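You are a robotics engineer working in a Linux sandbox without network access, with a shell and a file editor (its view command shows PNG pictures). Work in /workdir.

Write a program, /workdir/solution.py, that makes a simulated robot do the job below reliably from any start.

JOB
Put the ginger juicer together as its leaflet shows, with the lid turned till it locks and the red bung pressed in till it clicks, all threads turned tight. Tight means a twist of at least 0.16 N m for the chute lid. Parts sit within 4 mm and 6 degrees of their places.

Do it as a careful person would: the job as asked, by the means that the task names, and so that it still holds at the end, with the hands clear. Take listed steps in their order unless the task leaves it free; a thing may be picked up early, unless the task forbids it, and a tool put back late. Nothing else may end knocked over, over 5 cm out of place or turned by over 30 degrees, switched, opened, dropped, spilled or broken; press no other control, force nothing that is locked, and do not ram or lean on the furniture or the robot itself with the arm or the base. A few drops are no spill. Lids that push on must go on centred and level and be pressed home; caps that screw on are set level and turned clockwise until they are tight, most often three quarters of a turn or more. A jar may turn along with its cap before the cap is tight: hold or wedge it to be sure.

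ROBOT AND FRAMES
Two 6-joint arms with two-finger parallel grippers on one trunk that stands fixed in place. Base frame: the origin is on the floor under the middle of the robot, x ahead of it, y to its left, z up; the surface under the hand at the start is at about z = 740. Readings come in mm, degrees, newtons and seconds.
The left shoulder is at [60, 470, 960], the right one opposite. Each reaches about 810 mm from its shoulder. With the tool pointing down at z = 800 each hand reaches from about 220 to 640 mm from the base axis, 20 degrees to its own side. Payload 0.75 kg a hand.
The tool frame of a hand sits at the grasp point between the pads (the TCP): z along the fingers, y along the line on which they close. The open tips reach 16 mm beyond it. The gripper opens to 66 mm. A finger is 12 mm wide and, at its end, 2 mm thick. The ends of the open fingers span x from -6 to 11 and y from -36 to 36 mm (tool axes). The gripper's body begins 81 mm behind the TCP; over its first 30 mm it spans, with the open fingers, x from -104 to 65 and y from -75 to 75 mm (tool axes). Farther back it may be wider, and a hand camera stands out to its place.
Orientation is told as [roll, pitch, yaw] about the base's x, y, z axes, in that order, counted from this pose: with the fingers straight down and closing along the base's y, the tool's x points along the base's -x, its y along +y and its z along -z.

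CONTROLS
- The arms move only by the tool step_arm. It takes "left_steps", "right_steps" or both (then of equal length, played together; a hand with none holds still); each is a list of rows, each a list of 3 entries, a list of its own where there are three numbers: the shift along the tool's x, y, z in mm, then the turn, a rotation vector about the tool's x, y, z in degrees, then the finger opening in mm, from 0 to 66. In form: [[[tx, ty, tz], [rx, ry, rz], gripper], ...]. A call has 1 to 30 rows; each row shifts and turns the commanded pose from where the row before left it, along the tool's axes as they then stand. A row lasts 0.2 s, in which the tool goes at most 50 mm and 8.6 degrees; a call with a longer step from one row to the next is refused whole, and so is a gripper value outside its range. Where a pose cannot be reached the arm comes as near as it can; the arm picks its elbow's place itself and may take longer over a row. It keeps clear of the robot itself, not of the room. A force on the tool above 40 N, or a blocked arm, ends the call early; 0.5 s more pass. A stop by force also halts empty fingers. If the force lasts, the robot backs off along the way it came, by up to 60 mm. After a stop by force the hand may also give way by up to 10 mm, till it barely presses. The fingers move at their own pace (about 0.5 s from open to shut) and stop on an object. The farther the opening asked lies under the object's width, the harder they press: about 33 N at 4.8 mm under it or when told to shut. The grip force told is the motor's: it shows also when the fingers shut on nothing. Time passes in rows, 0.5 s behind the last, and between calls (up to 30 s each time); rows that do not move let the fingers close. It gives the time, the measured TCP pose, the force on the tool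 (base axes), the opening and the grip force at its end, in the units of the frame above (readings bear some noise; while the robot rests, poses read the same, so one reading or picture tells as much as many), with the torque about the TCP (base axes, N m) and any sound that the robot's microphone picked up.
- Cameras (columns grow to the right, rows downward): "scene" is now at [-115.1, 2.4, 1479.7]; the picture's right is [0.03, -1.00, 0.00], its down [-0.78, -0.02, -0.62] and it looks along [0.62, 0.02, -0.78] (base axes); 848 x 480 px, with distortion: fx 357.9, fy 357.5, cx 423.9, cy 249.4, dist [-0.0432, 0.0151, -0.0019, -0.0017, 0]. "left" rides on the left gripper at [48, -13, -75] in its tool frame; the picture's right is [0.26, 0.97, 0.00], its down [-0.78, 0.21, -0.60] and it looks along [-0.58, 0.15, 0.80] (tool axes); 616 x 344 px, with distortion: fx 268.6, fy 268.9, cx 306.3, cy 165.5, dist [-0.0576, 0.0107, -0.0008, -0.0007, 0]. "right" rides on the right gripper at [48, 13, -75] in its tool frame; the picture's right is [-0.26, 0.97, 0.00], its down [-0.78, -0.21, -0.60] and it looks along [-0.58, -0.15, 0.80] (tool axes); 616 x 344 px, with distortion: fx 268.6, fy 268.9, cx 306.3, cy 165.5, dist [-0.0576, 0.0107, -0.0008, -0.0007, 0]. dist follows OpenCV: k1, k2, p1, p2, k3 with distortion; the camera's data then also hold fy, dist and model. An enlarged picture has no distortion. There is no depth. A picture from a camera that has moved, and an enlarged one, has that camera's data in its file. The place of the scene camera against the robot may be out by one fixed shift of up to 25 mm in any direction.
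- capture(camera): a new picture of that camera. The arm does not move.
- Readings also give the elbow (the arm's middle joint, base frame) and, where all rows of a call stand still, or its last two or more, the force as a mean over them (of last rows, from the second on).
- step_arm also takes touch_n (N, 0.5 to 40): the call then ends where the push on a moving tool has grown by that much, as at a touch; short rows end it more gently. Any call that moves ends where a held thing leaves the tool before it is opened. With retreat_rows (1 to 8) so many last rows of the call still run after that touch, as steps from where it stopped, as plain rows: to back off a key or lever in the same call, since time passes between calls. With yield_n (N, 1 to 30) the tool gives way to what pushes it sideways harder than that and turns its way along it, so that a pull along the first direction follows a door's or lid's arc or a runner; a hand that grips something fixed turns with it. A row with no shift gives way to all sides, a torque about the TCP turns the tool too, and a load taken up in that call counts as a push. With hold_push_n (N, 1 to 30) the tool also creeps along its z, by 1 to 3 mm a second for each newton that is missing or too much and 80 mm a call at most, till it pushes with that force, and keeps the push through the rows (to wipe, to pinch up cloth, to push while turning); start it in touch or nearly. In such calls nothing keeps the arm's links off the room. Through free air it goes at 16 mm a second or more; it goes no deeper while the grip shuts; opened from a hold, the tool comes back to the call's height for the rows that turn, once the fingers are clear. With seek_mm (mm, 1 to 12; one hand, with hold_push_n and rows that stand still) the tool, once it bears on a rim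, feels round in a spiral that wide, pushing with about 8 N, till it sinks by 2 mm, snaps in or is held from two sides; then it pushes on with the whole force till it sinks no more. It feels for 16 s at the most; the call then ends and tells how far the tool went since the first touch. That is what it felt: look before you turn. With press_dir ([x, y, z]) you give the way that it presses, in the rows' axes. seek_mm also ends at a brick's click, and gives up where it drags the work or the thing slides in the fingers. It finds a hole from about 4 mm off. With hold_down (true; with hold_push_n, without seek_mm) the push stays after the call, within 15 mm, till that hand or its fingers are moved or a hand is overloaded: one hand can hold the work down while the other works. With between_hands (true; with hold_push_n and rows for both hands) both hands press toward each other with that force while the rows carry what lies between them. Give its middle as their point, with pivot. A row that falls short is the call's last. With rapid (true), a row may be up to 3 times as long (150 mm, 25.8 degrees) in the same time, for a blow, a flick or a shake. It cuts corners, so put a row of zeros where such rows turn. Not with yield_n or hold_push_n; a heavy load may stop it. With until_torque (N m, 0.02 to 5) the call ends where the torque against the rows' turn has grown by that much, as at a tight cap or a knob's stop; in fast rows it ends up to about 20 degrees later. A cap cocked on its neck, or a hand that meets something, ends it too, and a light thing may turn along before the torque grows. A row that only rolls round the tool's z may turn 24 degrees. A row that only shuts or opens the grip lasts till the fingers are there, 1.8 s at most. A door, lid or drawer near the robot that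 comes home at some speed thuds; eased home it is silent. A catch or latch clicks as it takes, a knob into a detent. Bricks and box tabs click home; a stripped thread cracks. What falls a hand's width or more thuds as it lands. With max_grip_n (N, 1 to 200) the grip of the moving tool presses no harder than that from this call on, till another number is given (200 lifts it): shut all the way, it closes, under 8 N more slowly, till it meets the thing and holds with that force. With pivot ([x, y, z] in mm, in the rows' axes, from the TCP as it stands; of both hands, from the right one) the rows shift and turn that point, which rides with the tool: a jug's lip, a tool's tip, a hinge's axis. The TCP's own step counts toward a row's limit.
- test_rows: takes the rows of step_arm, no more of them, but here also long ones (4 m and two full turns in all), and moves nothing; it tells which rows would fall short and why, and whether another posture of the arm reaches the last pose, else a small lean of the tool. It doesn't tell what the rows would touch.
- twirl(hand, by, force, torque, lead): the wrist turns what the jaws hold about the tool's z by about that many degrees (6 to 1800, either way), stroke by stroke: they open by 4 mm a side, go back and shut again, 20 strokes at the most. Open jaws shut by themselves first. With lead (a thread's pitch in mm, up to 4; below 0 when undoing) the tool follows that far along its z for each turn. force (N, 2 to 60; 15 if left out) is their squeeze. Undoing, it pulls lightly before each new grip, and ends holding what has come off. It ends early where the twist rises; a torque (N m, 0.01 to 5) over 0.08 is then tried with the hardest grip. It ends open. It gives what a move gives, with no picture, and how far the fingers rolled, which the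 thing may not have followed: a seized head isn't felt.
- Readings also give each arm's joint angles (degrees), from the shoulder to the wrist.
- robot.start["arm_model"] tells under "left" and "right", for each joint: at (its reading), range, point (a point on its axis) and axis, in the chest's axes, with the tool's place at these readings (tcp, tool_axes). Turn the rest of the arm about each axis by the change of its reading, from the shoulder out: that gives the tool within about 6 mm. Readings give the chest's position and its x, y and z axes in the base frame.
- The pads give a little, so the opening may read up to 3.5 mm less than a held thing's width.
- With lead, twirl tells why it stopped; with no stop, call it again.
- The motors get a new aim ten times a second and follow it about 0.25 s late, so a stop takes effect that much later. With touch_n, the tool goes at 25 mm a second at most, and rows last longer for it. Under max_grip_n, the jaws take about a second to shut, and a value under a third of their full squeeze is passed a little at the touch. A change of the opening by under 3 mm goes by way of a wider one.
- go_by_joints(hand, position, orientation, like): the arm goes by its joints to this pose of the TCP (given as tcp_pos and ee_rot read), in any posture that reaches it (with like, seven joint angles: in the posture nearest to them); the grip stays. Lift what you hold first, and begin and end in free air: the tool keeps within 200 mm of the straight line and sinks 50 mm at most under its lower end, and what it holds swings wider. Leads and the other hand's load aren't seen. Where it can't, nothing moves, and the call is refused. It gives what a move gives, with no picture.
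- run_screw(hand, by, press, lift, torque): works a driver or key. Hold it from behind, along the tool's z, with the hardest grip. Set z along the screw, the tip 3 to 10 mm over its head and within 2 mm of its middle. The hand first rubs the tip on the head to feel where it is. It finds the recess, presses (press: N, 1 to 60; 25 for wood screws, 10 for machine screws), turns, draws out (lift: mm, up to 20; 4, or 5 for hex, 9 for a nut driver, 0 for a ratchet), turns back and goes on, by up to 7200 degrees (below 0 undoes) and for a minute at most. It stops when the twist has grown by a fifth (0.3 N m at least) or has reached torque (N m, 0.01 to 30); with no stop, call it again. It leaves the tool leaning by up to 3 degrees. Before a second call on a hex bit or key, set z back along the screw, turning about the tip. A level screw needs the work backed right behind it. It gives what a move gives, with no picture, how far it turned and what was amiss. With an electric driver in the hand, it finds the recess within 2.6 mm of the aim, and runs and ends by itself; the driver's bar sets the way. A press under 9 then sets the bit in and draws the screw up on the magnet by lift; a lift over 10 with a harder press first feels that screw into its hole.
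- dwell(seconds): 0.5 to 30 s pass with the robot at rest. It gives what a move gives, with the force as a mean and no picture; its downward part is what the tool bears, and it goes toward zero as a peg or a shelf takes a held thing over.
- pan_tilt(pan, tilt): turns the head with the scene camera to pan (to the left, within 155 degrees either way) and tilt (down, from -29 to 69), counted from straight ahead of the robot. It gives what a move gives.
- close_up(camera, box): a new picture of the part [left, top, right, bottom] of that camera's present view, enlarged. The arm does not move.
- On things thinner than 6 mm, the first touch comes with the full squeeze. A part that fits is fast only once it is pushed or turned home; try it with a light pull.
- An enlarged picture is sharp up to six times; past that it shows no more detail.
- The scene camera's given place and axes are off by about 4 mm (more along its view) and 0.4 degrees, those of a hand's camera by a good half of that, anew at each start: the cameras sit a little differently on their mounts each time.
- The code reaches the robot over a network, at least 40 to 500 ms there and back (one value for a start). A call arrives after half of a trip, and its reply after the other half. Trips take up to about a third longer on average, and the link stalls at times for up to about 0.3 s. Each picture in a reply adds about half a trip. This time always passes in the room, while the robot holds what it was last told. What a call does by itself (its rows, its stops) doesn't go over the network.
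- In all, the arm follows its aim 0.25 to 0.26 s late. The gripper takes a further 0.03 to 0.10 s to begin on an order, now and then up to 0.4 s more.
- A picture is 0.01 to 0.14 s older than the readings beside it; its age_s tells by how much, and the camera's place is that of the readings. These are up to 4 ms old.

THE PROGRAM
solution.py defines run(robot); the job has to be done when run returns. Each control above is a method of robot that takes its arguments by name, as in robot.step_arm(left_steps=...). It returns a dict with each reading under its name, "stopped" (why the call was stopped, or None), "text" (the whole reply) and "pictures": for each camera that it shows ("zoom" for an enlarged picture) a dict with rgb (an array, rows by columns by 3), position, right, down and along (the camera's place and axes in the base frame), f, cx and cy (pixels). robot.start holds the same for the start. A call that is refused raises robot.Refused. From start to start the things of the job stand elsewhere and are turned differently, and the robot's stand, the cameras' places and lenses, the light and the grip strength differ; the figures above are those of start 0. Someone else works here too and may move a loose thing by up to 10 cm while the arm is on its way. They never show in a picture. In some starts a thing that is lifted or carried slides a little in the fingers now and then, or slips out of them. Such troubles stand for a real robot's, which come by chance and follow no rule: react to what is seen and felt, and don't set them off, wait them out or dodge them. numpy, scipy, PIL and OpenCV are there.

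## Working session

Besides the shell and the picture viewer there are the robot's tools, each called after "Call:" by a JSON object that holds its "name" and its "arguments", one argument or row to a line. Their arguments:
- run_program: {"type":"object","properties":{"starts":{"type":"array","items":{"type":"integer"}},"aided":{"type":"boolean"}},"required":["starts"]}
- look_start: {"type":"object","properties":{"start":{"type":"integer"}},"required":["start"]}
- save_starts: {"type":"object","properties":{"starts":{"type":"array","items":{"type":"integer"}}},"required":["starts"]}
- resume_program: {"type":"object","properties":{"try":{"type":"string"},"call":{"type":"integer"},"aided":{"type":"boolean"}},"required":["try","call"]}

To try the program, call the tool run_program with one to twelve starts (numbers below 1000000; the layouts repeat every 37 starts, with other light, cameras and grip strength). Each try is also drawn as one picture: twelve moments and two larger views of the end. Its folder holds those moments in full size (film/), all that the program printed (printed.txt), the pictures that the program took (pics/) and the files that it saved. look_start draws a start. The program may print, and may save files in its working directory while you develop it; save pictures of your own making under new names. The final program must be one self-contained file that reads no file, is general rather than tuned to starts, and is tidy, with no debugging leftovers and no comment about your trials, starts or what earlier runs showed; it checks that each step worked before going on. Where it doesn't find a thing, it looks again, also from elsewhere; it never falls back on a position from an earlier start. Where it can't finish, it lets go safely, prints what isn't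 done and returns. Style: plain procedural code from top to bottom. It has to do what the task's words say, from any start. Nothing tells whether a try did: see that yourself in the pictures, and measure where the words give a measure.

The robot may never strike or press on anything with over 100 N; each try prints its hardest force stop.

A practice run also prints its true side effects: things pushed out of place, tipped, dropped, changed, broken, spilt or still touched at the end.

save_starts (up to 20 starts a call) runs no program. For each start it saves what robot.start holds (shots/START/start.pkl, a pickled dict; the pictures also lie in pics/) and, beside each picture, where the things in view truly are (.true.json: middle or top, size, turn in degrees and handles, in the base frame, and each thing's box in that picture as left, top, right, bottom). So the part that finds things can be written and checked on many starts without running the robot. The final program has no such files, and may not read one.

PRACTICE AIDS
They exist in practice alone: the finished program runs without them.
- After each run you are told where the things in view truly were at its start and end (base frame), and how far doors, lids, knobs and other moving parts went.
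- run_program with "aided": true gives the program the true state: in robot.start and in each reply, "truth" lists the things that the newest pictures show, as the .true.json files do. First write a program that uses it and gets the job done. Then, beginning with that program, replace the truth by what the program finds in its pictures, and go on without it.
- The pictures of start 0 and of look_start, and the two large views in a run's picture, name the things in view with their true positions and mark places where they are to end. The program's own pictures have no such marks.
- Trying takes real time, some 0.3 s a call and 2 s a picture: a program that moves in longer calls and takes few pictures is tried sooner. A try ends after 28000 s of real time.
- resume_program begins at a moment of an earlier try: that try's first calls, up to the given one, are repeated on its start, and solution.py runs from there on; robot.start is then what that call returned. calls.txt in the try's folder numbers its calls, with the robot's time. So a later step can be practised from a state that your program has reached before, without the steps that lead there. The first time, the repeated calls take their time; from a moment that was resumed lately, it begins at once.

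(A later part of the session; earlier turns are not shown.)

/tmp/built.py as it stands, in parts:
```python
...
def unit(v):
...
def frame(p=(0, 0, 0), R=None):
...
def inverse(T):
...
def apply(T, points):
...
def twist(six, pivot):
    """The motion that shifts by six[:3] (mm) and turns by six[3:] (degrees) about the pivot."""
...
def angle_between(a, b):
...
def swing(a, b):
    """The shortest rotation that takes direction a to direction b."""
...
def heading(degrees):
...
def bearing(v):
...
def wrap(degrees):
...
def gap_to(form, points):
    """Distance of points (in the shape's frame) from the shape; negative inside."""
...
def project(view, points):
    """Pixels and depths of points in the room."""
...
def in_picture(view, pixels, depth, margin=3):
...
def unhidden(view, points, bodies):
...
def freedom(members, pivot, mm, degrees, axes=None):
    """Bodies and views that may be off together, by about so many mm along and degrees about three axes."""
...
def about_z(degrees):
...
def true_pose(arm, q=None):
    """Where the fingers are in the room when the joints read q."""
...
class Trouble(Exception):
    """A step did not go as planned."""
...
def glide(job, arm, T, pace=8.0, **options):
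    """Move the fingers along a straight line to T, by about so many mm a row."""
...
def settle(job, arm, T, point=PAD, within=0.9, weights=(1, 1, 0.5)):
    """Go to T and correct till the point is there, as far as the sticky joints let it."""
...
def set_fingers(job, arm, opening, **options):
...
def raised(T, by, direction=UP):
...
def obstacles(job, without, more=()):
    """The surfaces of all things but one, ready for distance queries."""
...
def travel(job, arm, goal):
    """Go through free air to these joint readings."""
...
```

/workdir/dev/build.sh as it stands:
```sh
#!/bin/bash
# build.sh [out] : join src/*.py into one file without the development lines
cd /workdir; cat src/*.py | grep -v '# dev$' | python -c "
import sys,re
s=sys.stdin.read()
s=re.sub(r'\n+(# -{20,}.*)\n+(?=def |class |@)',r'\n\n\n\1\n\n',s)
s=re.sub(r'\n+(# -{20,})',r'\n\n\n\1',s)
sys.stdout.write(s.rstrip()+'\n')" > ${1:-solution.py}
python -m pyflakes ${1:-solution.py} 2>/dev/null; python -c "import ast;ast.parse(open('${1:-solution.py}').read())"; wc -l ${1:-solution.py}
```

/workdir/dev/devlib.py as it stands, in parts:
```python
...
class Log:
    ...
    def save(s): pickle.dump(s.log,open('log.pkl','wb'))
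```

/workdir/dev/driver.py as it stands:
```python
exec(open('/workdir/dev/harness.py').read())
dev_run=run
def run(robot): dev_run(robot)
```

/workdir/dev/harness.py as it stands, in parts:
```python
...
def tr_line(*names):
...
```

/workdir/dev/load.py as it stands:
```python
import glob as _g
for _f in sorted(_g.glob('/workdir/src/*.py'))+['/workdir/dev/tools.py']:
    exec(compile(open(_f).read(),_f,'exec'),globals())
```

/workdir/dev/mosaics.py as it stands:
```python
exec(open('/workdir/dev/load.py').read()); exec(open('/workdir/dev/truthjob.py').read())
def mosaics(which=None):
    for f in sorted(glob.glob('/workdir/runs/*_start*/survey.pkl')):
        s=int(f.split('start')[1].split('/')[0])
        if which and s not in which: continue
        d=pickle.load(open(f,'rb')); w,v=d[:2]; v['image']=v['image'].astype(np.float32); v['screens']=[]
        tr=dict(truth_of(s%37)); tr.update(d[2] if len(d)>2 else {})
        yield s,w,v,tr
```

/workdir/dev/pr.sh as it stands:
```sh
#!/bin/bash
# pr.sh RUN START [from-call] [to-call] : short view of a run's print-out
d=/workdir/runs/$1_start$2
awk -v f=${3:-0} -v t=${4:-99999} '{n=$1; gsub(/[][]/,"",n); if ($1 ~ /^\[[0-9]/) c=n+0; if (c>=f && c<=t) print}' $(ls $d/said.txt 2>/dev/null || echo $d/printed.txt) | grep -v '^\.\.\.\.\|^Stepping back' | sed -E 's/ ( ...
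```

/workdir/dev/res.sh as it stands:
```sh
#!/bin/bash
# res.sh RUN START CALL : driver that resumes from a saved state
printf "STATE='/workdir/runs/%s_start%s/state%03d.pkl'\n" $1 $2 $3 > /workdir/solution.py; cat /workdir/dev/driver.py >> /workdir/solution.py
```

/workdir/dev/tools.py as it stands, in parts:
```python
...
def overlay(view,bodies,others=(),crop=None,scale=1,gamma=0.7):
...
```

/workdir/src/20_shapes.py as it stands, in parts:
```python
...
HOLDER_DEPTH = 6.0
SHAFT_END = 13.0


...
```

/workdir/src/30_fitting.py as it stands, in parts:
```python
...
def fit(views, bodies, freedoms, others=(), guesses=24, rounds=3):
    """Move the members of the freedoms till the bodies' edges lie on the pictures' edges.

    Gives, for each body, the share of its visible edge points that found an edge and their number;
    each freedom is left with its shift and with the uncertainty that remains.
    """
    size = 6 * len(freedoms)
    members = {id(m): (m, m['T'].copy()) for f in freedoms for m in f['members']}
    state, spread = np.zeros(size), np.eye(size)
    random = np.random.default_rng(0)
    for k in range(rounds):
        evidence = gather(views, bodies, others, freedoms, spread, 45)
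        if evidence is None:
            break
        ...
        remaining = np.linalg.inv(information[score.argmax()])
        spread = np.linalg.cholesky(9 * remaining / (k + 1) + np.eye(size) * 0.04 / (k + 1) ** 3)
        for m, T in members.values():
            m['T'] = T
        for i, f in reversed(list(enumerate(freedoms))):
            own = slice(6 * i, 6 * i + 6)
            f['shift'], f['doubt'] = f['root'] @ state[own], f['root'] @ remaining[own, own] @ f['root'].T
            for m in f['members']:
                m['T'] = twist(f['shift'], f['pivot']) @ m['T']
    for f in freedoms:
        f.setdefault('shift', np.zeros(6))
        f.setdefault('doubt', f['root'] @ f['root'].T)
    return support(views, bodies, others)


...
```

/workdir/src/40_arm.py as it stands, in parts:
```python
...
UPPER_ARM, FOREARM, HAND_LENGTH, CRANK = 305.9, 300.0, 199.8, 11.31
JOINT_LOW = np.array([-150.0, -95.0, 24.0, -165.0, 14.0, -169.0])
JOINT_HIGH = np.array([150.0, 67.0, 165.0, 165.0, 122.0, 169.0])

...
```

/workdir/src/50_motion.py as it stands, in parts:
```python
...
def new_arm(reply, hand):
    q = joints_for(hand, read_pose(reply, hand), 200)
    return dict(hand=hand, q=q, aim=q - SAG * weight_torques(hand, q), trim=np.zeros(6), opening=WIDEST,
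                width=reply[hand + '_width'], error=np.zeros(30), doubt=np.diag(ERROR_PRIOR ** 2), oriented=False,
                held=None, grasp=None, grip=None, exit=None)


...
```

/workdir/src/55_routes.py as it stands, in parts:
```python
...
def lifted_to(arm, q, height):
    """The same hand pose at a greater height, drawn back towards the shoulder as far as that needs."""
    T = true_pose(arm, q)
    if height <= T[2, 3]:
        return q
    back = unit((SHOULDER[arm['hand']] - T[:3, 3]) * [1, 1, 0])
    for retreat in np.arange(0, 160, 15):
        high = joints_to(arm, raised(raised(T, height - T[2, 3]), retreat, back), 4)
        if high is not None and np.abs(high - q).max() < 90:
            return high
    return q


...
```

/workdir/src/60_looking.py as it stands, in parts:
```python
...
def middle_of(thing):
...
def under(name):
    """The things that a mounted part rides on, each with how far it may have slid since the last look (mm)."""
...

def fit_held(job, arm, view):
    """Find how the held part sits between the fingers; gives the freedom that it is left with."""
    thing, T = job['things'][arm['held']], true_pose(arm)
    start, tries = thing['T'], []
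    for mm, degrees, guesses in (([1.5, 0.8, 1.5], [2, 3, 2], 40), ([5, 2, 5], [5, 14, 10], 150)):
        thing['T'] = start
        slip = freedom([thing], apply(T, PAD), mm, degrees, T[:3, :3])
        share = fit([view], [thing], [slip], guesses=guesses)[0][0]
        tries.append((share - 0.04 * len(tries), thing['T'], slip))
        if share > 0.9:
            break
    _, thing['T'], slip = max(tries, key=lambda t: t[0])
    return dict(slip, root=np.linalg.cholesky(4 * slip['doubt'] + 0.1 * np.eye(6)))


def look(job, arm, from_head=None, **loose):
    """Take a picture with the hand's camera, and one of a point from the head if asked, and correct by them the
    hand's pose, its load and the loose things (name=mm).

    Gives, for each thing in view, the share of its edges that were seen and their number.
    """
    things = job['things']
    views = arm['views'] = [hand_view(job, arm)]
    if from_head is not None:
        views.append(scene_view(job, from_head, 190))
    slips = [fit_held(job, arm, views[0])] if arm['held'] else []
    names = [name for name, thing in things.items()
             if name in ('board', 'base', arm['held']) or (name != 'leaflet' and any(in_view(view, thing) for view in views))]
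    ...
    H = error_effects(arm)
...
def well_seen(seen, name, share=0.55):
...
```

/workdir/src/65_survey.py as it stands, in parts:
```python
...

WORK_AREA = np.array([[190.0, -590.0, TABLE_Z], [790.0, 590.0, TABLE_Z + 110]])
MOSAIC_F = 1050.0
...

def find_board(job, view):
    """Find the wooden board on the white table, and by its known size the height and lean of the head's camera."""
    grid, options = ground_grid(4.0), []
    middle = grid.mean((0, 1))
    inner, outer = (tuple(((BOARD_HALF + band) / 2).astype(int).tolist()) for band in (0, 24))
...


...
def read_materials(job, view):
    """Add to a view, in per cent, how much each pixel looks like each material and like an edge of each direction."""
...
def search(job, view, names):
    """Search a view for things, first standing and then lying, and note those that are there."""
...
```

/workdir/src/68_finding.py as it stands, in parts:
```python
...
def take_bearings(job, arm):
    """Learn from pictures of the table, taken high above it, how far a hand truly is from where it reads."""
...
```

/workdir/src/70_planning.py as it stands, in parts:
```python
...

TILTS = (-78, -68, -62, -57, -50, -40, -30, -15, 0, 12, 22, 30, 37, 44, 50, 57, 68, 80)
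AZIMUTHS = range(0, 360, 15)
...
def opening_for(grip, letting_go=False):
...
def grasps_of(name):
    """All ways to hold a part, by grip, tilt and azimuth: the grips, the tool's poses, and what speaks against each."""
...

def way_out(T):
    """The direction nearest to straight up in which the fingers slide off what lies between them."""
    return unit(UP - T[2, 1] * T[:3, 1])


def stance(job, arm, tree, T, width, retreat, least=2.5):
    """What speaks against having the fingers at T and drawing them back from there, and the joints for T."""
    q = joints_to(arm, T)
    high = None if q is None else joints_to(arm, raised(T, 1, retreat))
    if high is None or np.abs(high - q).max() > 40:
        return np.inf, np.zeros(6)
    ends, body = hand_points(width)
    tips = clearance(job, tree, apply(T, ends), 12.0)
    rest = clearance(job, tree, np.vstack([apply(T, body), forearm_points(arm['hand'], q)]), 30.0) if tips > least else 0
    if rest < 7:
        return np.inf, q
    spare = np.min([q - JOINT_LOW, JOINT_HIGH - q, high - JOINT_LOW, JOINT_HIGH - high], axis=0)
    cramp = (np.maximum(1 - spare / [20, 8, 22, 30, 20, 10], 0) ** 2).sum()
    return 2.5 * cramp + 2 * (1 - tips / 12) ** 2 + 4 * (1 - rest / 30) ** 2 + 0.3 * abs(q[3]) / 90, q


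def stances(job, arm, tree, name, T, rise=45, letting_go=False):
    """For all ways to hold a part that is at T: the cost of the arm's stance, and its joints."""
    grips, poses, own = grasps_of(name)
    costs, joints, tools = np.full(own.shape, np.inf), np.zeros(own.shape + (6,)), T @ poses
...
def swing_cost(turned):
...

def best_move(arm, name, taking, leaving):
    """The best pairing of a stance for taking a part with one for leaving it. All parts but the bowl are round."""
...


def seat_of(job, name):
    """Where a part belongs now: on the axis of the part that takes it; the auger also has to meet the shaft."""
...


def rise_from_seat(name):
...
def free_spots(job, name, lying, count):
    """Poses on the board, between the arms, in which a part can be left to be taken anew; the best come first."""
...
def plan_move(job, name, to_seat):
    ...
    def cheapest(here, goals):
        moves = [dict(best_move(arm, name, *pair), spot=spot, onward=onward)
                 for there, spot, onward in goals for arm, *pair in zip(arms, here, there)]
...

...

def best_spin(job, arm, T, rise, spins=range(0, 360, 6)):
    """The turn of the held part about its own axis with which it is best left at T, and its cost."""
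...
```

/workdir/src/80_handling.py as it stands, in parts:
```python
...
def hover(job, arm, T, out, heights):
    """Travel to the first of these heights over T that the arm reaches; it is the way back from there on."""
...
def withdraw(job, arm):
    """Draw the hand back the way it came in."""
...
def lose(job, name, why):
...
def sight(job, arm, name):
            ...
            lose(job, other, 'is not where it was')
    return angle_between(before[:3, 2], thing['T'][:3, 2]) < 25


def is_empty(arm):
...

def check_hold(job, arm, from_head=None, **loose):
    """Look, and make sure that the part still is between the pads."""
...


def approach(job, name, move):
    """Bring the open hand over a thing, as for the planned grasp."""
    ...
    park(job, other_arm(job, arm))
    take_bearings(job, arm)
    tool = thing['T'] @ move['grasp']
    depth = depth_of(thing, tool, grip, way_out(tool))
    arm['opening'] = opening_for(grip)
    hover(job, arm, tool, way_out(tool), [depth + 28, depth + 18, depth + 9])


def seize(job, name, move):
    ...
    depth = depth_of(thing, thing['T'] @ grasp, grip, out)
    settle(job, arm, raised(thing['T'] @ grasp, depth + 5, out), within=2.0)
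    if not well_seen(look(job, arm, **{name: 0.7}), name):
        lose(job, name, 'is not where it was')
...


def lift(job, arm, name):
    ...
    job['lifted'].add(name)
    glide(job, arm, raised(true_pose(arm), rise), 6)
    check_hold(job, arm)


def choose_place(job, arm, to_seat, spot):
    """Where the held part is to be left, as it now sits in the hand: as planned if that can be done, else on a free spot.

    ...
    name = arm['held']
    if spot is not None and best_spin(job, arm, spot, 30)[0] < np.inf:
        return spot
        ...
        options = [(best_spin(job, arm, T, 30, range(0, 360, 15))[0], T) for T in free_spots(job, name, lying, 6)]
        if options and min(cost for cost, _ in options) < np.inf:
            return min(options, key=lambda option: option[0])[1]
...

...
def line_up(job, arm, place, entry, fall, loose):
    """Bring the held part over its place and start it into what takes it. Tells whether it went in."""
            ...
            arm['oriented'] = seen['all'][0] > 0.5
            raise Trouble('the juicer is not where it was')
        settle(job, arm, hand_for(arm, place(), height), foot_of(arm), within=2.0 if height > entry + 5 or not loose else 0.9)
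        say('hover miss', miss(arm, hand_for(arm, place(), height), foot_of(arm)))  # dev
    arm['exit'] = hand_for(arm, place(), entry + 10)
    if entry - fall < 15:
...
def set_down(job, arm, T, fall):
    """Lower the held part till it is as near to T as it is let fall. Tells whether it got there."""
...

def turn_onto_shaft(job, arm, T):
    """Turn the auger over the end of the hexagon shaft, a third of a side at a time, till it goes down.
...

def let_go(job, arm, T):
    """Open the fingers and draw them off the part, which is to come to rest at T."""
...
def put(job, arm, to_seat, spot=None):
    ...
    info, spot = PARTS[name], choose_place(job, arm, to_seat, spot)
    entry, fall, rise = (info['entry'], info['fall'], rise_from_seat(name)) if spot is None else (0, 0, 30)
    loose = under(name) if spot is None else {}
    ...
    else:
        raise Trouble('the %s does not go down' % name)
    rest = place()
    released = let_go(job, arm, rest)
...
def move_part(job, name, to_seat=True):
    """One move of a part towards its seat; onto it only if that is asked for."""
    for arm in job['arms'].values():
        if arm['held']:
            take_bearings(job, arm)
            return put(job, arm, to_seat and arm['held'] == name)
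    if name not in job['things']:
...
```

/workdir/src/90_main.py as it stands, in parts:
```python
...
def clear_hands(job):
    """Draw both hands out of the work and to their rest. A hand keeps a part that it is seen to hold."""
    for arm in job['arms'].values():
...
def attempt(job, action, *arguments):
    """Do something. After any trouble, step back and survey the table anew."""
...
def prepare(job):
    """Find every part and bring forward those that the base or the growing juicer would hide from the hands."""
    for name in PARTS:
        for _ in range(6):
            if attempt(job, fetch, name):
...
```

View /tmp/m.png

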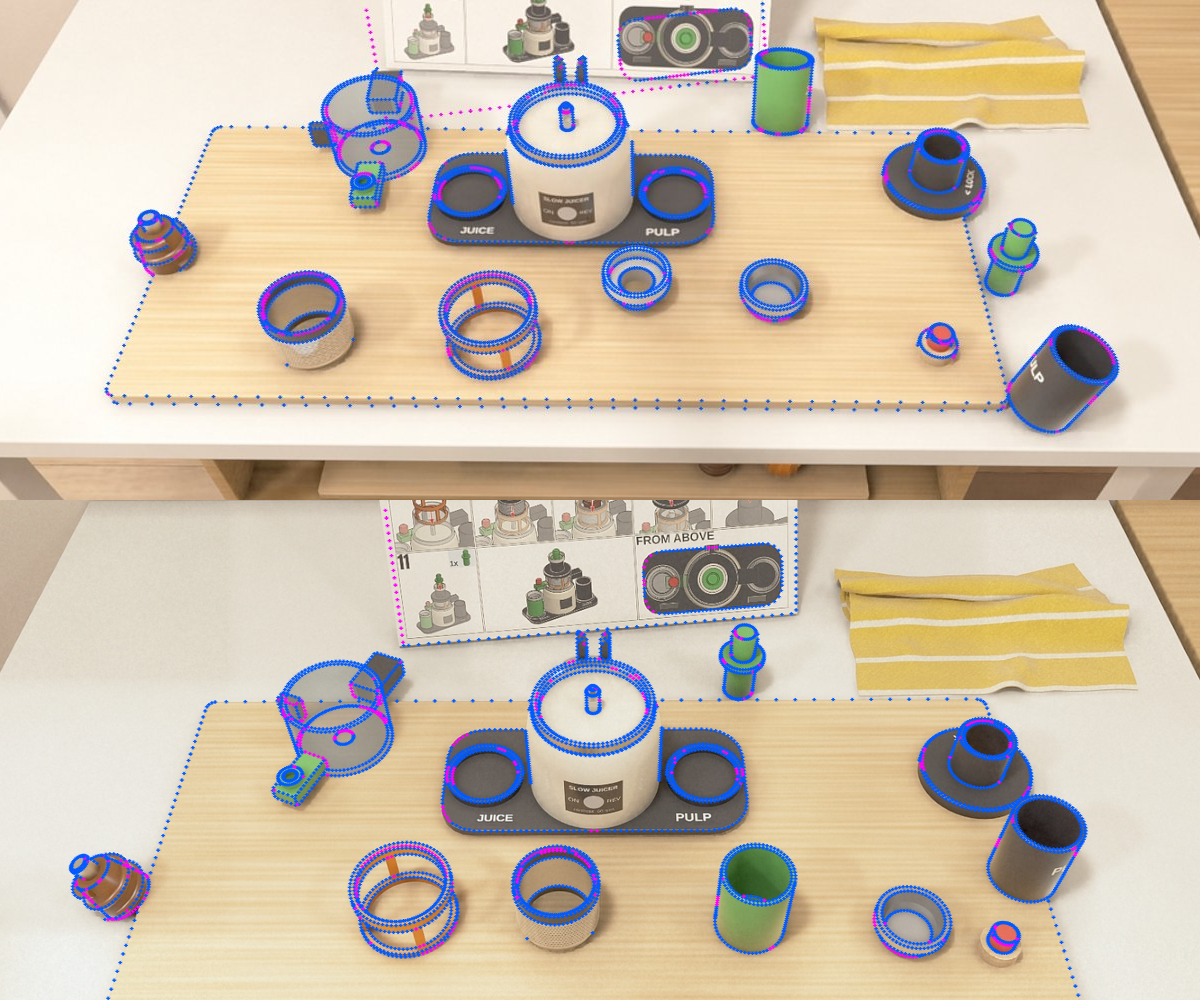

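```bash
cd /workdir; rm -rf /tmp/src_v2; cp -r src /tmp/src_v2; cat > /tmp/ed.py <<'E'
def sub(f,old,new,count=1):
    p='/workdir/src/'+f+'.py'; s=open(p).read()
    assert s.count(old)>=1,(f,old[:60]); assert count==0 or s.count(old)==count,(f,old[:60],s.count(old))
    open(p,'w').write(s.replace(old,new))
def cut(f,start,end,new=''):
    p='/workdir/src/'+f+'.py'; s=open(p).read(); i=s.index(start); j=s.index(end,i+1) if end else len(s)
    open(p,'w').write(s[:i]+new+s[j:])
E
cat > /tmp/e1.py <<'E'
exec(open('/tmp/ed.py').read())
sub('40_arm','24.0, -165.0, 14.0, -169.0','24.0, -165.0, 12.0, -169.0')
sub('40_arm','[150.0, 67.0,','[150.0, 69.0,')
sub('70_planning','TILTS = (-78, -68, -62, -57, -50, -40, -30, -15, 0, 12, 22, 30, 37, 44, 50, 57, 68, 80)',
    'TILTS = (-80, -73, -68, -62, -57, -50, -40, -30, -15, 0, 12, 22, 30, 37, 44, 50, 57, 62, 68, 73, 80)')
sub('55_routes',"if high is not None and np.abs(high - q).max() < 90:","if high is not None and np.abs(high - q).max() < 90 and high[2] > min(q[2] - 1, 33):")
sub('50_motion',"held=None, grasp=None, grip=None, exit=None)","held=None, sure=False, grasp=None, grip=None, exit=None)")
sub('68_finding',"            take_bearings(job, arm)\n            travel(job, arm, q)","            take_bearings(job, arm)\n            arm['opening'] = arm['opening'] if arm['held'] else WIDEST\n            travel(job, arm, q)")
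# spin of a keyed thing stays
sub('30_fitting',"""                m['T'] = twist(f['shift'], f['pivot']) @ m['T']
""","""                moved = twist(f['shift'], f['pivot']) @ m['T']
                m['T'] = frame(moved[:3, 3], swing(m['T'][:3, 2], moved[:3, 2]) @ m['T'][:3, :3]) if m.get('keyed') else moved
""")
sub('30_fitting',"each freedom is left with its shift and with the uncertainty that remains.\n","each freedom is left with its shift and with the uncertainty that remains. A keyed body keeps its turn about its axis.\n")
cut('70_planning','def way_out(T):','def stance(')
cut('60_looking','def fit_held(','def look(','''def way_out(T):
    """The direction nearest to straight up in which the fingers slide off what lies between them."""
    return unit(UP - T[2, 1] * T[:3, 1])


def fit_held(job, arm, views, swings=(0,)):
    """Find how the held part sits between the pads, where it may have slid or swung; gives the freedom that it is left with."""
    thing, T = job['things'][arm['held']], true_pose(arm)
    start, pad, tries = thing['T'], apply(T, PAD), []
    for slid, swung in [(0, 0)] + list(itertools.product((0, 7, 14), swings)):
        thing['T'] = twist(np.r_[-slid * way_out(T), swung * T[:3, 1]], pad) @ start
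        mm, degrees, guesses = ([4, 1.5, 4], [4, 12, 8], 100) if tries else ([1.5, 0.8, 1.5], [2, 3, 2], 40)
        slip = freedom([thing], pad, mm, degrees, T[:3, :3])
        share = fit(views, [thing], [slip], guesses=guesses)[0][0]
        tries.append((share - 0.04 * bool(tries), thing['T'], slip))
        if share > 0.87:
            break
    _, thing['T'], slip = max(tries, key=lambda entry: entry[0])
    arm['grasp'] = inverse(thing['T']) @ T
    if len(swings) > 1: say('held', [round(t[0], 2) for t in tries])  # dev
    return dict(slip, root=np.linalg.cholesky(4 * slip['doubt'] + 0.1 * np.eye(6)))


''')
sub('60_looking',"fit_held(job, arm, views[0])","fit_held(job, arm, views[:1])")
open('/workdir/src/60_looking.py','a').write('''

def find_key(job, view):
    """Turn the auger's model so that its thread ends at the notch in the view, which tells how its hexagon stands.

    Tells whether that was newly found.
    """
    auger = job['things']['auger']
    angles, radii = np.arange(0, 360, 1.5), np.arange(16.5, 21.6, 0.5)
    ring = apply(auger['T'], [radius * heading(angle) + 38 * UP for radius in radii for angle in angles])
    pixels, depth = project(view, ring)
    screens = view['screens'] + [dict(auger, T=raised(auger['T'], -2.5, auger['T'][:3, 2]))]
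    free = (in_picture(view, pixels, depth) & unhidden(view, ring, screens)).reshape(len(radii), -1)
    colour = np.log(cv2.remap(view['image'], pixels.reshape(len(radii), -1, 2).astype(np.float32), None, cv2.INTER_LINEAR) + 20)
    steps = np.linalg.norm(np.roll(colour, 1, 1) - np.roll(colour, -1, 1), axis=2)
    steps = np.sqrt(steps * (np.roll(free, 3, 1) & np.roll(free, -3, 1))).mean(0) ** 2
    notch = angles[steps.argmax()]
    say('key', notch, round(steps.max(), 2), round(steps[np.abs(wrap(angles - notch)) > 10].max(), 2), free.mean().round(2), round(bearing((auger['T'] @ frame(R=about_z(notch)))[:3, 0])), tr_line('auger'))  # dev
    if steps.max() < max(0.15, 1.4 * steps[np.abs(wrap(angles - notch)) > 10].max()):
        return False
    auger.update(T=auger['T'] @ frame(R=about_z(notch)), keyed=True, misfits=[])
    return True


def lacks_key(job, name):
    return name == 'auger' and not job['things'][name].get('keyed')
''')
# planning with allowed spins
cut('70_planning','def best_move(','def seat_of(','''def spin_fits(job, name, spins, on_seat):
    """With which of these turns about its own axis a part can be left: the bowl has a lug, the auger a hexagon."""
    spins, thing = np.asarray(spins), job['things'][name]
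    if name == 'bowl':
        return spins == 0
    if name != 'auger' or not on_seat:
        return np.ones(spins.shape, bool)
    if thing.get('keyed') and not thing['misfits']:
        return spins % 60 == 0
    return (np.abs(wrap(6 * (spins[..., None] - thing.get('misfits', [])[-2:]))) > 6 * 14).all(-1)


def best_move(job, arm, name, taking, leaving, on_seat):
    """The best pairing of a stance for taking a part with one for leaving it."""
    grips, poses, own = grasps_of(name)
    costs = (own + taking[0])[..., None] + leaving[0][:, :, None, :] + swing_cost(taking[1][:, :, :, None] - leaving[1][:, :, None, :])
    costs = np.where(spin_fits(job, name, -np.subtract.outer(AZIMUTHS, AZIMUTHS), on_seat), costs, np.inf)
    g, t, a, _ = np.unravel_index(costs.argmin(), costs.shape)
    return dict(cost=costs.min(), arm=arm, grip=grips[g], grasp=poses[g, t, a])


''')
sub('70_planning',"best_move(arm, name, *pair)","best_move(job, arm, name, *pair, spot is None)")
cut('70_planning','def best_spin(',None,'''def best_spin(job, arm, spot, spins=range(0, 360, 5)):
    """The turn about its own axis with which the held part is best left on a spot (None for its seat), and its cost."""
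    name = arm['held']
    T, rise = (raised(seat_of(job, name), PARTS[name]['fall']), rise_from_seat(name)) if spot is None else (spot, 30)
    tree, options = obstacles(job, name), [(np.inf, 0)]
    for spin in itertools.compress(spins, spin_fits(job, name, spins, spot is None)):
        tool = T @ frame(R=about_z(spin)) @ arm['grasp']
        cost, q = stance(job, arm, tree, tool, opening_for(arm['grip'], True), rise * way_out(tool), 1.0)
        options.append((cost + 3 * tool[2, 1] ** 2 + swing_cost(q - arm['q']), spin))
    return min(options)
''')
# handling
sub('80_handling',"""    return angle_between(before[:3, 2], thing['T'][:3, 2]) < 25
""","""    turned = lacks_key(job, name) and find_key(job, arm['views'][0])
    return not turned and angle_between(before[:3, 2], thing['T'][:3, 2]) < 25
""")
cut('80_handling','def check_hold(','def approach(','''def sits_between_pads(arm, seen, share):
    pads = [PAD + [x, side * arm['width'] / 2, z] for x in (-4, 4) for side in (-1, 1) for z in (-8, 0, 4)]
    return well_seen(seen, arm['held'], share) and gap_to(SHAPES[arm['held']], apply(arm['grasp'], pads)).min() < 3.5


def check_hold(job, arm, from_head=None, **loose):
    """Look, make sure that the part still is in the hand, and note whether it is sure how it sits there."""
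    name = arm['held']
    seen = look(job, arm, from_head, **loose)
    if not sits_between_pads(arm, seen, 0.55 if name in ('bowl', 'auger') else 0.7):
        set_fingers(job, arm, 0)
        if not is_empty(arm):
            look(job, arm, middle_of(job['things'][name]))
            fit_held(job, arm, arm['views'], (0, -20, 20, -45, 45))
            seen = look(job, arm, from_head, **loose)
    arm['sure'] = sits_between_pads(arm, seen, 0.48)
    if is_empty(arm) or not arm['sure']: say('hold', arm['width'], seen.get(name))  # dev
    if is_empty(arm):
        lose(job, name, 'is not in the hand')
    return seen


''')
sub('80_handling',"    arm['opening'] = opening_for(grip)\n    hover(","    arm['opening'] = WIDEST if lacks_key(job, name) else opening_for(grip)\n    hover(")
sub('80_handling',"""    settle(job, arm, raised(thing['T'] @ grasp, depth + 5, out), within=2.0)
""","""    if arm['opening'] > opening_for(grip):
        set_fingers(job, arm, opening_for(grip))
    settle(job, arm, raised(thing['T'] @ grasp, depth + 5, out), within=2.0)
""")
sub('80_handling',"""    glide(job, arm, raised(true_pose(arm), rise), 6)
    check_hold(job, arm)
""","""    glide(job, arm, raised(true_pose(arm), rise), 6)
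    check_hold(job, arm)
    if lacks_key(job, name) and find_key(job, arm['views'][0]):
        arm['grasp'] = inverse(job['things'][name]['T']) @ true_pose(arm)
""")
cut('80_handling',"    if spot is not None and best_spin(job, arm, spot, 30)","        if options and min(","""    if spot is not None and best_spin(job, arm, spot)[0] < np.inf:
        return spot
    if to_seat and arm['sure'] and best_spin(job, arm, None)[0] < np.inf:
        return None
    for lying in (False, True):
        options = [(best_spin(job, arm, T, range(0, 360, 15))[0], T) for T in free_spots(job, name, lying, 6)]
""")
sub('80_handling',"""            raise Trouble('the juicer is not where it was')
""","""            raise Trouble('the juicer is not where it was')
        if loose and not arm['sure']:
            raise Trouble('the %s has shifted in the hand' % arm['held'])
""")
cut('80_handling','def turn_onto_shaft(','def let_go(')
sub('20_shapes','SHAFT_END = 13.0\n','')
cut('80_handling',"    entry, fall, rise = (info['entry']","    else:\n        raise Trouble('the %s does not go down'","""    entry, fall, loose = (info['entry'], info['fall'], under(name)) if spot is None else (0, 0, {})
    spins = range(0, 360, 5)

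    def place():
        return (seat_of(job, name) if spot is None else spot) @ frame(R=about_z(spin))

    for _ in range(3):
        cost, spin = best_spin(job, arm, spot, spins)
        if cost == np.inf:
            raise Trouble('the hand cannot bring the %s to its place' % name)
        if line_up(job, arm, place, entry, fall, loose):
            if set_down(job, arm, place(), fall) or spot is not None:
                break
            job['things'][name].setdefault('misfits', []).append(spin)
        withdraw(job, arm)
        spins = [other for other in spins if abs(other - spin) > 5 or name == 'bowl']
""")
sub('90_main',"""    for name in PARTS:
        for _ in range(6):""","""    for arm in job['arms'].values():
        attempt(job, take_bearings, arm)
    for name in PARTS:
        for _ in range(6):""")
sub('90_main',"A hand keeps a part that it is seen to hold.","A hand keeps a part that it holds.")
E
python /tmp/e1.py && bash dev/build.sh /tmp/sol.py; bash dev/res.sh 037 6 414
```

```text
2297 /tmp/sol.py
```

Call:
{"name": "resume_program", "arguments": {
  "try": "037_start6",
  "call": 414,
  "aided": true
}}

```text
start 6: the program ran to its end; ended at 782 s after 63 calls; force stops 0; side effects: none; picture: runs/039_start6/film.png
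truly, at the start (base frame, mm): juicer base middle [572.0, -50.0, 816.0], turned -118.0 degrees; juice cup middle [323.0, 1.0, 788.0], turned -65.0 degrees; froth sieve middle [326.0, -252.0, 764.0], turned -88.0 degrees; pulp cup middle [450.0, -298.0, 788.0], turned 123.0 degrees; juicing bowl middle [631.0, 315.0, 783.0], turned -169.0 degrees; wiper cage middle [453.0, 365.0, 777.0], turned 52.0 degrees; strainer screen middle [333.0, 129.0, 779.0], turned -121.0 degrees; juicer auger middle [435.0, 144.0, 780.0], turned -31.0 degrees; feed hopper middle [371.0, -162.0, 768.0], turned -166.0 degrees; ginger pusher middle [342.0, -438.0, 760.0], turned 4.0 degrees; spout bung middle [364.0, -335.0, 769.0], turned -90.0 degrees; chute lid middle [552.0, -422.0, 773.0], turned -155.0 degrees; juicer prep board middle [477.0, -10.0, 746.0], turned -90.0 degrees; bung holder middle [364.0, -335.0, 759.0], turned -90.0 degrees
truly, at the end (base frame, mm): juicer base middle [572.0, -50.0, 816.0], turned -118.0 degrees; juice cup middle [616.0, 38.0, 798.0], turned 17.0 degrees; froth sieve middle [616.0, 39.0, 832.0], turned -47.0 degrees; pulp cup middle [525.0, -136.0, 798.0], turned 54.0 degrees; juicing bowl middle [578.0, -52.0, 883.0], turned -117.0 degrees; wiper cage middle [568.0, -50.0, 882.0], turned 67.0 degrees; strainer screen middle [569.0, -49.0, 884.0], turned -152.0 degrees; juicer auger middle [570.0, -49.0, 885.0], turned -49.0 degrees; feed hopper middle [568.0, -48.0, 957.0], turned -69.0 degrees; ginger pusher middle [567.0, -48.0, 956.0], turned -163.0 degrees; spout bung middle [604.0, 20.0, 889.0], turned 3.0 degrees; chute lid middle [569.0, -48.0, 931.0], turned 138.0 degrees; bung holder middle [364.0, -336.0, 759.0], turned -90.0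 degrees
left []
['heard: snap']
```

```bash
cd /workdir; bash dev/pr.sh 039 6 | head -70
```

```text
[414] STEP move_part ['pusher'] 1
[414] PLAN pusher right (0, 65, 24.0, 1) tilt 44 cost 0.9 
[418] look r all=0.82/917 shift [0. 0.6 -0.3 0. 0.1 -0.] pusher: e [-0.8 -0.1 0.3] tilt 81.9/82 foot 725.0
[418] refit pusher [(117, 0.84, ([345.6, -390.7, 754.8]), 81.9), (-24, 0.41, ([342.1, -467.6, 763.2]), 96.2)]
[419] look r all=0.87/582 shift [0.2 0.1 -0.1 0. -0. 0.] pusher: e [-0.7 -0.2 0.3] tilt 81.7/82 foot 725.0
[421] look r all=0.89/565 shift [0.5 -0.1 0.4 -0.1 -0.1 0.] pusher: e [-0.7 -0.1 0.2] tilt 81.8/82 foot 725.0
[422] nudge [-0.43 0.51 0.53]
[424] take miss [-0.65 -0.11 -0.46]
[425] width 23.2
[427] look r all=0.92/111 shift [-0.3 -0.7 0.7 -0.5 -0.2 -0.2] pusher: e [-0.4 -1.2 1.5] tilt 72.1/72 foot 742.0
[430] look r shift [-0.4 -0.1 0.4 0. 0.1 0.] pusher: e [0.5 -0. 1.1] tilt 0.5/0 foot 771.0
[431] hover miss [-1.66 0.76 -0.18]
[432] look shift [-0.2 -0. 0.3 -0. 0. 0.] pusher: e [0.5 -0.2 1.7] tilt 0.4/0 foot 757.0
[433] nudge [-0.07 -0.39 -0.64]
[433] hover miss [-0.07 -0.39 -0.64]
[436] look shift [-0.1 -0. 0.1 0. 0. 0.] pusher: e [0.2 -0.3 1.4] tilt 0.3/0 foot 752.0
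[436] seat miss pusher [-0.46 2.09 1.36]
[440] look r all=0.90/233 shift [0.9 -0.4 -0.2 -0. -0. 0.1] pusher: e [0.5 0.2 0.] tilt 0.0/0 foot 752.0
[440] refit pusher [(68, 0.86, ([402.7, 62.7, 752.3]), 0.3), (53, 0.85, ([402.6, 62.7, 752.3]), 0.3)]
[440] STEP move_part ['pusher'] 6
[440] PLAN pusher right (0, 65, 24.0, 1) tilt 44 cost 0.8 
[442] look r all=0.97/177 shift [-0.7 0.2 1.5 0.2 -0.2 -0.] pusher: e [-0.4 0.3 0.3] tilt 0.3/0 foot 752.0
[444] look r all=0.94/135 shift [-0.3 -0. -1.2 -0.1 -0.1 0.] pusher: e [-0.4 0.5 0.3] tilt 0.3/0 foot 752.0
[445] nudge [-0.4 0.58 0.2]
[446] take miss [-0.65 0.31 0.99]
[447] width 23.2
[449] look r shift [0.1 -0.1 -0.2 -0.1 -0. -0.] pusher: e [0.1 0.6 0.7] tilt 0.2/1 foot 780.0
[452] look r cage=0.62/36 all=0.86/1041 shift [0.1 0.3 -0.2 -0. -0. 0.] pusher: e [0.4 0. 0.9] tilt 0.3/0 foot 992.0
[453] hover miss [0.75 -0.9 -1.73]
[455] look r cage=0.62/36 all=0.87/1047 shift [0. 0.1 0.1 0. 0. -0.] pusher: e [0.7 0.5 0.6] tilt 0.1/0 foot 978.0
[456] nudge [0.88 -0.77 -3.24]
[457] nudge [-0.58 0.99 -0.43]
[458] nudge [0.63 -0.28 -0.04]
[458] hover miss [0.63 -0.28 -0.04]
[460] look r all=0.98/228 shift [0. 0.1 0.1 -0. -0. -0.] pusher: e [0.3 0.5 0.7] tilt 0.4/0 foot 963.0
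[460] entry miss [-0.01 -0.48 -0.29]
[462] look r all=0.91/361 shift [0.1 0.4 0.1 -0.1 0.1 -0.] pusher: e [0.3 0.3 1.2] tilt 0.5/0 foot 919.0
[462] seat miss pusher [-1.36 -0.03 1.18]
[466] look r cage=0.51/84 all=0.85/1644 shift [0.1 -0.1 -0. 0. -0. 0.] pusher: e [0.4 0.1 0.4] tilt 0.0/0 foot 917.0
[466] refit pusher [(86, 0.93, ([570.1, -39.2, 917.9]), 0.3), (68, 0.92, ([570.1, -39.2, 917.9]), 0.3)]
[466] seated? pusher [0.44 -1.14 0.88] 0.28584000167277274
[469] STEP survey [] 11
[475] juicer [0.83]
[475] SURVEY missing [] fix [-3.27 -8.78] 
```

```bash
cd /workdir; export OMP_NUM_THREADS=1 OPENBLAS_NUM_THREADS=1
cp /tmp/ed.py dev/ed.py
cat > /tmp/t.py <<'E'
exec(open('/workdir/dev/mosaics.py').read())
ims=[]
for s,w,v,tr in mosaics():
    w['image']=w['image'].astype(np.float32); w['screens']=[]
    job=dict(scene=w,things={},mounted=[],lifted=set()); find_board(job,v); read_materials(job,w); t0=time.time()
    search(job,w,['leaflet']); C=sorted(job['cands'],key=lambda c:-c[1])
    old=pickle.load(open(f'/tmp/things{s}.pkl','rb')).get('leaflet'); T=job['things'].get('leaflet',{}).get('T')
    f=lambda T:'none' if T is None else f"{T[:2,3].round()} {bearing(T[:3,0]):.0f}"
    print(s,f(T),'| old',f(old),[round(c[1],2) for c in C],round(time.time()-t0,1),job['things']['board']['T'][:2,3].round())
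    if s in (46,22,45,3): ims.append(overlay(w,list(job['things'].values()))[:300,200:650])
Image.fromarray(np.hstack(ims)).save('/tmp/m.png')
E
python /tmp/t.py
```

```text
1 [741.  80.] 3 | old [741.  81.] 1 [np.float64(0.78), np.float64(0.6), np.float64(0.59), np.float64(0.51), np.float64(0.44)] 2.3 [494. -56.]
10 [707. 103.] -7 | old [708. 104.] -8 [np.float64(0.83), np.float64(0.57), np.float64(0.51), np.float64(0.42), np.float64(0.35)] 2.9 [425.  18.]
13 [760. 190.] 0 | old [761. 192.] -1 [np.float64(0.72), np.float64(0.46), np.float64(0.38), np.float64(0.35), np.float64(0.34)] 2.9 [483. 141.]
19 [729. 107.] -4 | old [721. 106.] -2 [np.float64(0.84), np.float64(0.75), np.float64(0.43), np.float64(0.42), np.float64(0.41)] 2.1 [439. 137.]
22 [728.  15.] 5 | old [721.  13.] 7 [np.float64(0.81), np.float64(0.76), np.float64(0.43), np.float64(0.43), np.float64(0.42)] 2.5 [437.  18.]
27 [754. -44.] -11 | old [746. -44.] -9 [np.float64(0.82), np.float64(0.78), np.float64(0.49), np.float64(0.47), np.float64(0.46)] 2.3 [465. -70.]
3 [772. 137.] -4 | old [765. 135.] -2 [np.float64(0.8), np.float64(0.45), np.float64(0.41), np.float64(0.36), np.float64(0.25)] 2.4 [490.  90.]
30 [692. 261.] -5 | old [693. 262.] -7 [np.float64(0.74), np.float64(0.5), np.float64(0.44), np.float64(0.42), np.float64(0.38)] 2.9 [437. 146.]
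32 [762.  17.] -2 | old [763.  18.] -3 [np.float64(0.73), np.float64(0.56), np.float64(0.49), np.float64(0.34), np.float64(0.24)] 2.4 [479. -43.]
35 [746.  34.] -2 | old [748.  35.] -3 [np.float64(0.73), np.float64(0.46), np.float64(0.44), np.float64(0.41), np.float64(0.35)] 2.4 [469.  54.]
4 [758.  16.] 1 | old [751.  15.] 4 [np.float64(0.76), np.float64(0.7), np.float64(0.47), np.float64(0.43), np.float64(0.35)] 2.1 [516.  41.]
6 [733.  17.] 0 | old [740.  18.] -3 [np.float64(0.73), np.float64(0.53), np.float64(0.48), np.float64(0.46), np.float64(0.35)] 2.2 [480.  -1.]
37 [715. 122.] -4 | old [717. 123.] -5 [np.float64(0.78), np.float64(0.52), np.float64(0.47), np.float64(0.34), np.float64(0.34)] 2.4 [491. -11.]
39 [740.  47.] -5 | old [731.  46.] -3 [np.float64(0.77), np.float64(0.72), np.float64(0.43), np.float64(0.42), np.float64(0.41)] 2.2 [463.  -2.]
42 [776.  78.] 8 | old [777.  79.] 6 [np.float64(0.72), np.float64(0.49), np.float64(0.48), np.float64(0.45), np.float64(0.34)] 2.3 [489. 102.]
44 [740.  55.] 3 | old [741.  56.] 2 [np.float64(0.71), np.float64(0.56), np.float64(0.52), np.float64(0.44), np.float64(0.42)] 3.2 [469.  27.]
45 [757. 199.] -9 | old [748. 198.] -7 [np.float64(0.71), np.float64(0.51), np.float64(0.42), np.float64(0.39), np.float64(0.34)] 3.1 [527. 107.]
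46 [795.  99.] -1 | old [797.  99.] -2 [np.float64(0.78), np.float64(0.5), np.float64(0.45), np.float64(0.4), np.float64(0.37)] 3.1 [525.  91.]
48 [733. 111.] -8 | old [736. 112.] -10 [np.float64(0.87), np.float64(0.53), np.float64(0.5), np.float64(0.45), np.float64(0.37)] 3.1 [470.  94.]
49 [765. -46.] -1 | old [757. -47.] 1 [np.float64(0.78), np.float64(0.73), np.float64(0.51), np.float64(0.5), np.float64(0.49)] 4.2 [476. -31.]
51 [691.  97.] -10 | old [693.  97.] -11 [np.float64(0.87), np.float64(0.57), np.float64(0.51), np.float64(0.42), np.float64(0.41)] 2.4 [424. -10.]
52 [719. -19.] -9 | old [720. -19.] -10 [np.float64(0.78), np.float64(0.48), np.float64(0.45), np.float64(0.43), np.float64(0.29)] 3.9 [463. -12.]
53 [757. -49.] -3 | old [757. -48.] -4 [np.float64(0.69), np.float64(0.49), np.float64(0.39), np.float64(0.38), np.float64(0.36)] 3.7 [469. -39.]
54 [696. 119.] -4 | old [700. 121.] -7 [np.float64(0.79), np.float64(0.51), np.float64(0.41), np.float64(0.36), np.float64(0.3)] 3.8 [439.  40.]
```

View /tmp/m.png

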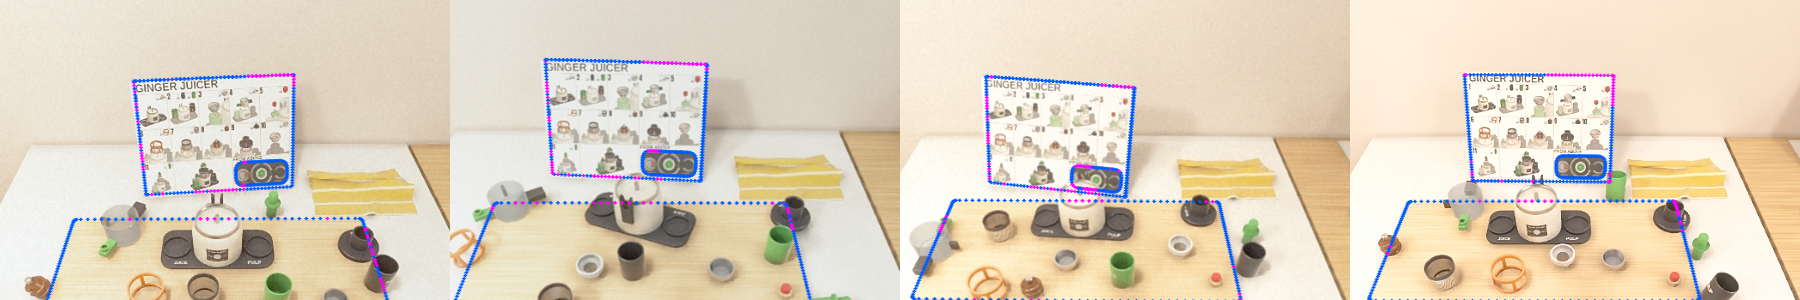

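```bash
cd /workdir; cat > /tmp/e2.py <<'E'
exec(open('/workdir/dev/ed.py').read())
sub('65_survey','[790.0, 590.0, TABLE_Z + 110]','[835.0, 590.0, TABLE_Z + 110]')
sub('68_finding',"""        find_board(job, view)
""","""        find_board(job, view)
        read_materials(job, job['scene'])
        search(job, job['scene'], ['leaflet'])
""")
E
python /tmp/e2.py; cp dev/driver.py solution.py; cat > dev/sum.sh <<'E'
#!/bin/bash
# sum.sh RUN : troubles, relays and outcome of each start
for d in $(ls -d /workdir/runs/$1_start* | sort -t t -k4 -n); do
echo "== ${d##*/}: $(grep -a 'put together\|Not done\|^left\|Error' $d/printed.txt | cut -c1-110 | tr '\n' ' ') relays $(grep -c relay $d/said.txt)"
grep -E '^\[[0-9]+\] (TROUBLE|SLIDE|hold|held|gone|REFUSED)' $d/said.txt | sed -E "s/\['(taken|[0-9.]+ times)[^]]*\]//; s/np.float64//g" | cut -c1-150 | awk '{k=$0; sub(/^[^ ]+ /,"",k); if (n[k]++<2) print}' | head -${2:-12}
done
E
```

```text
(no output)
```

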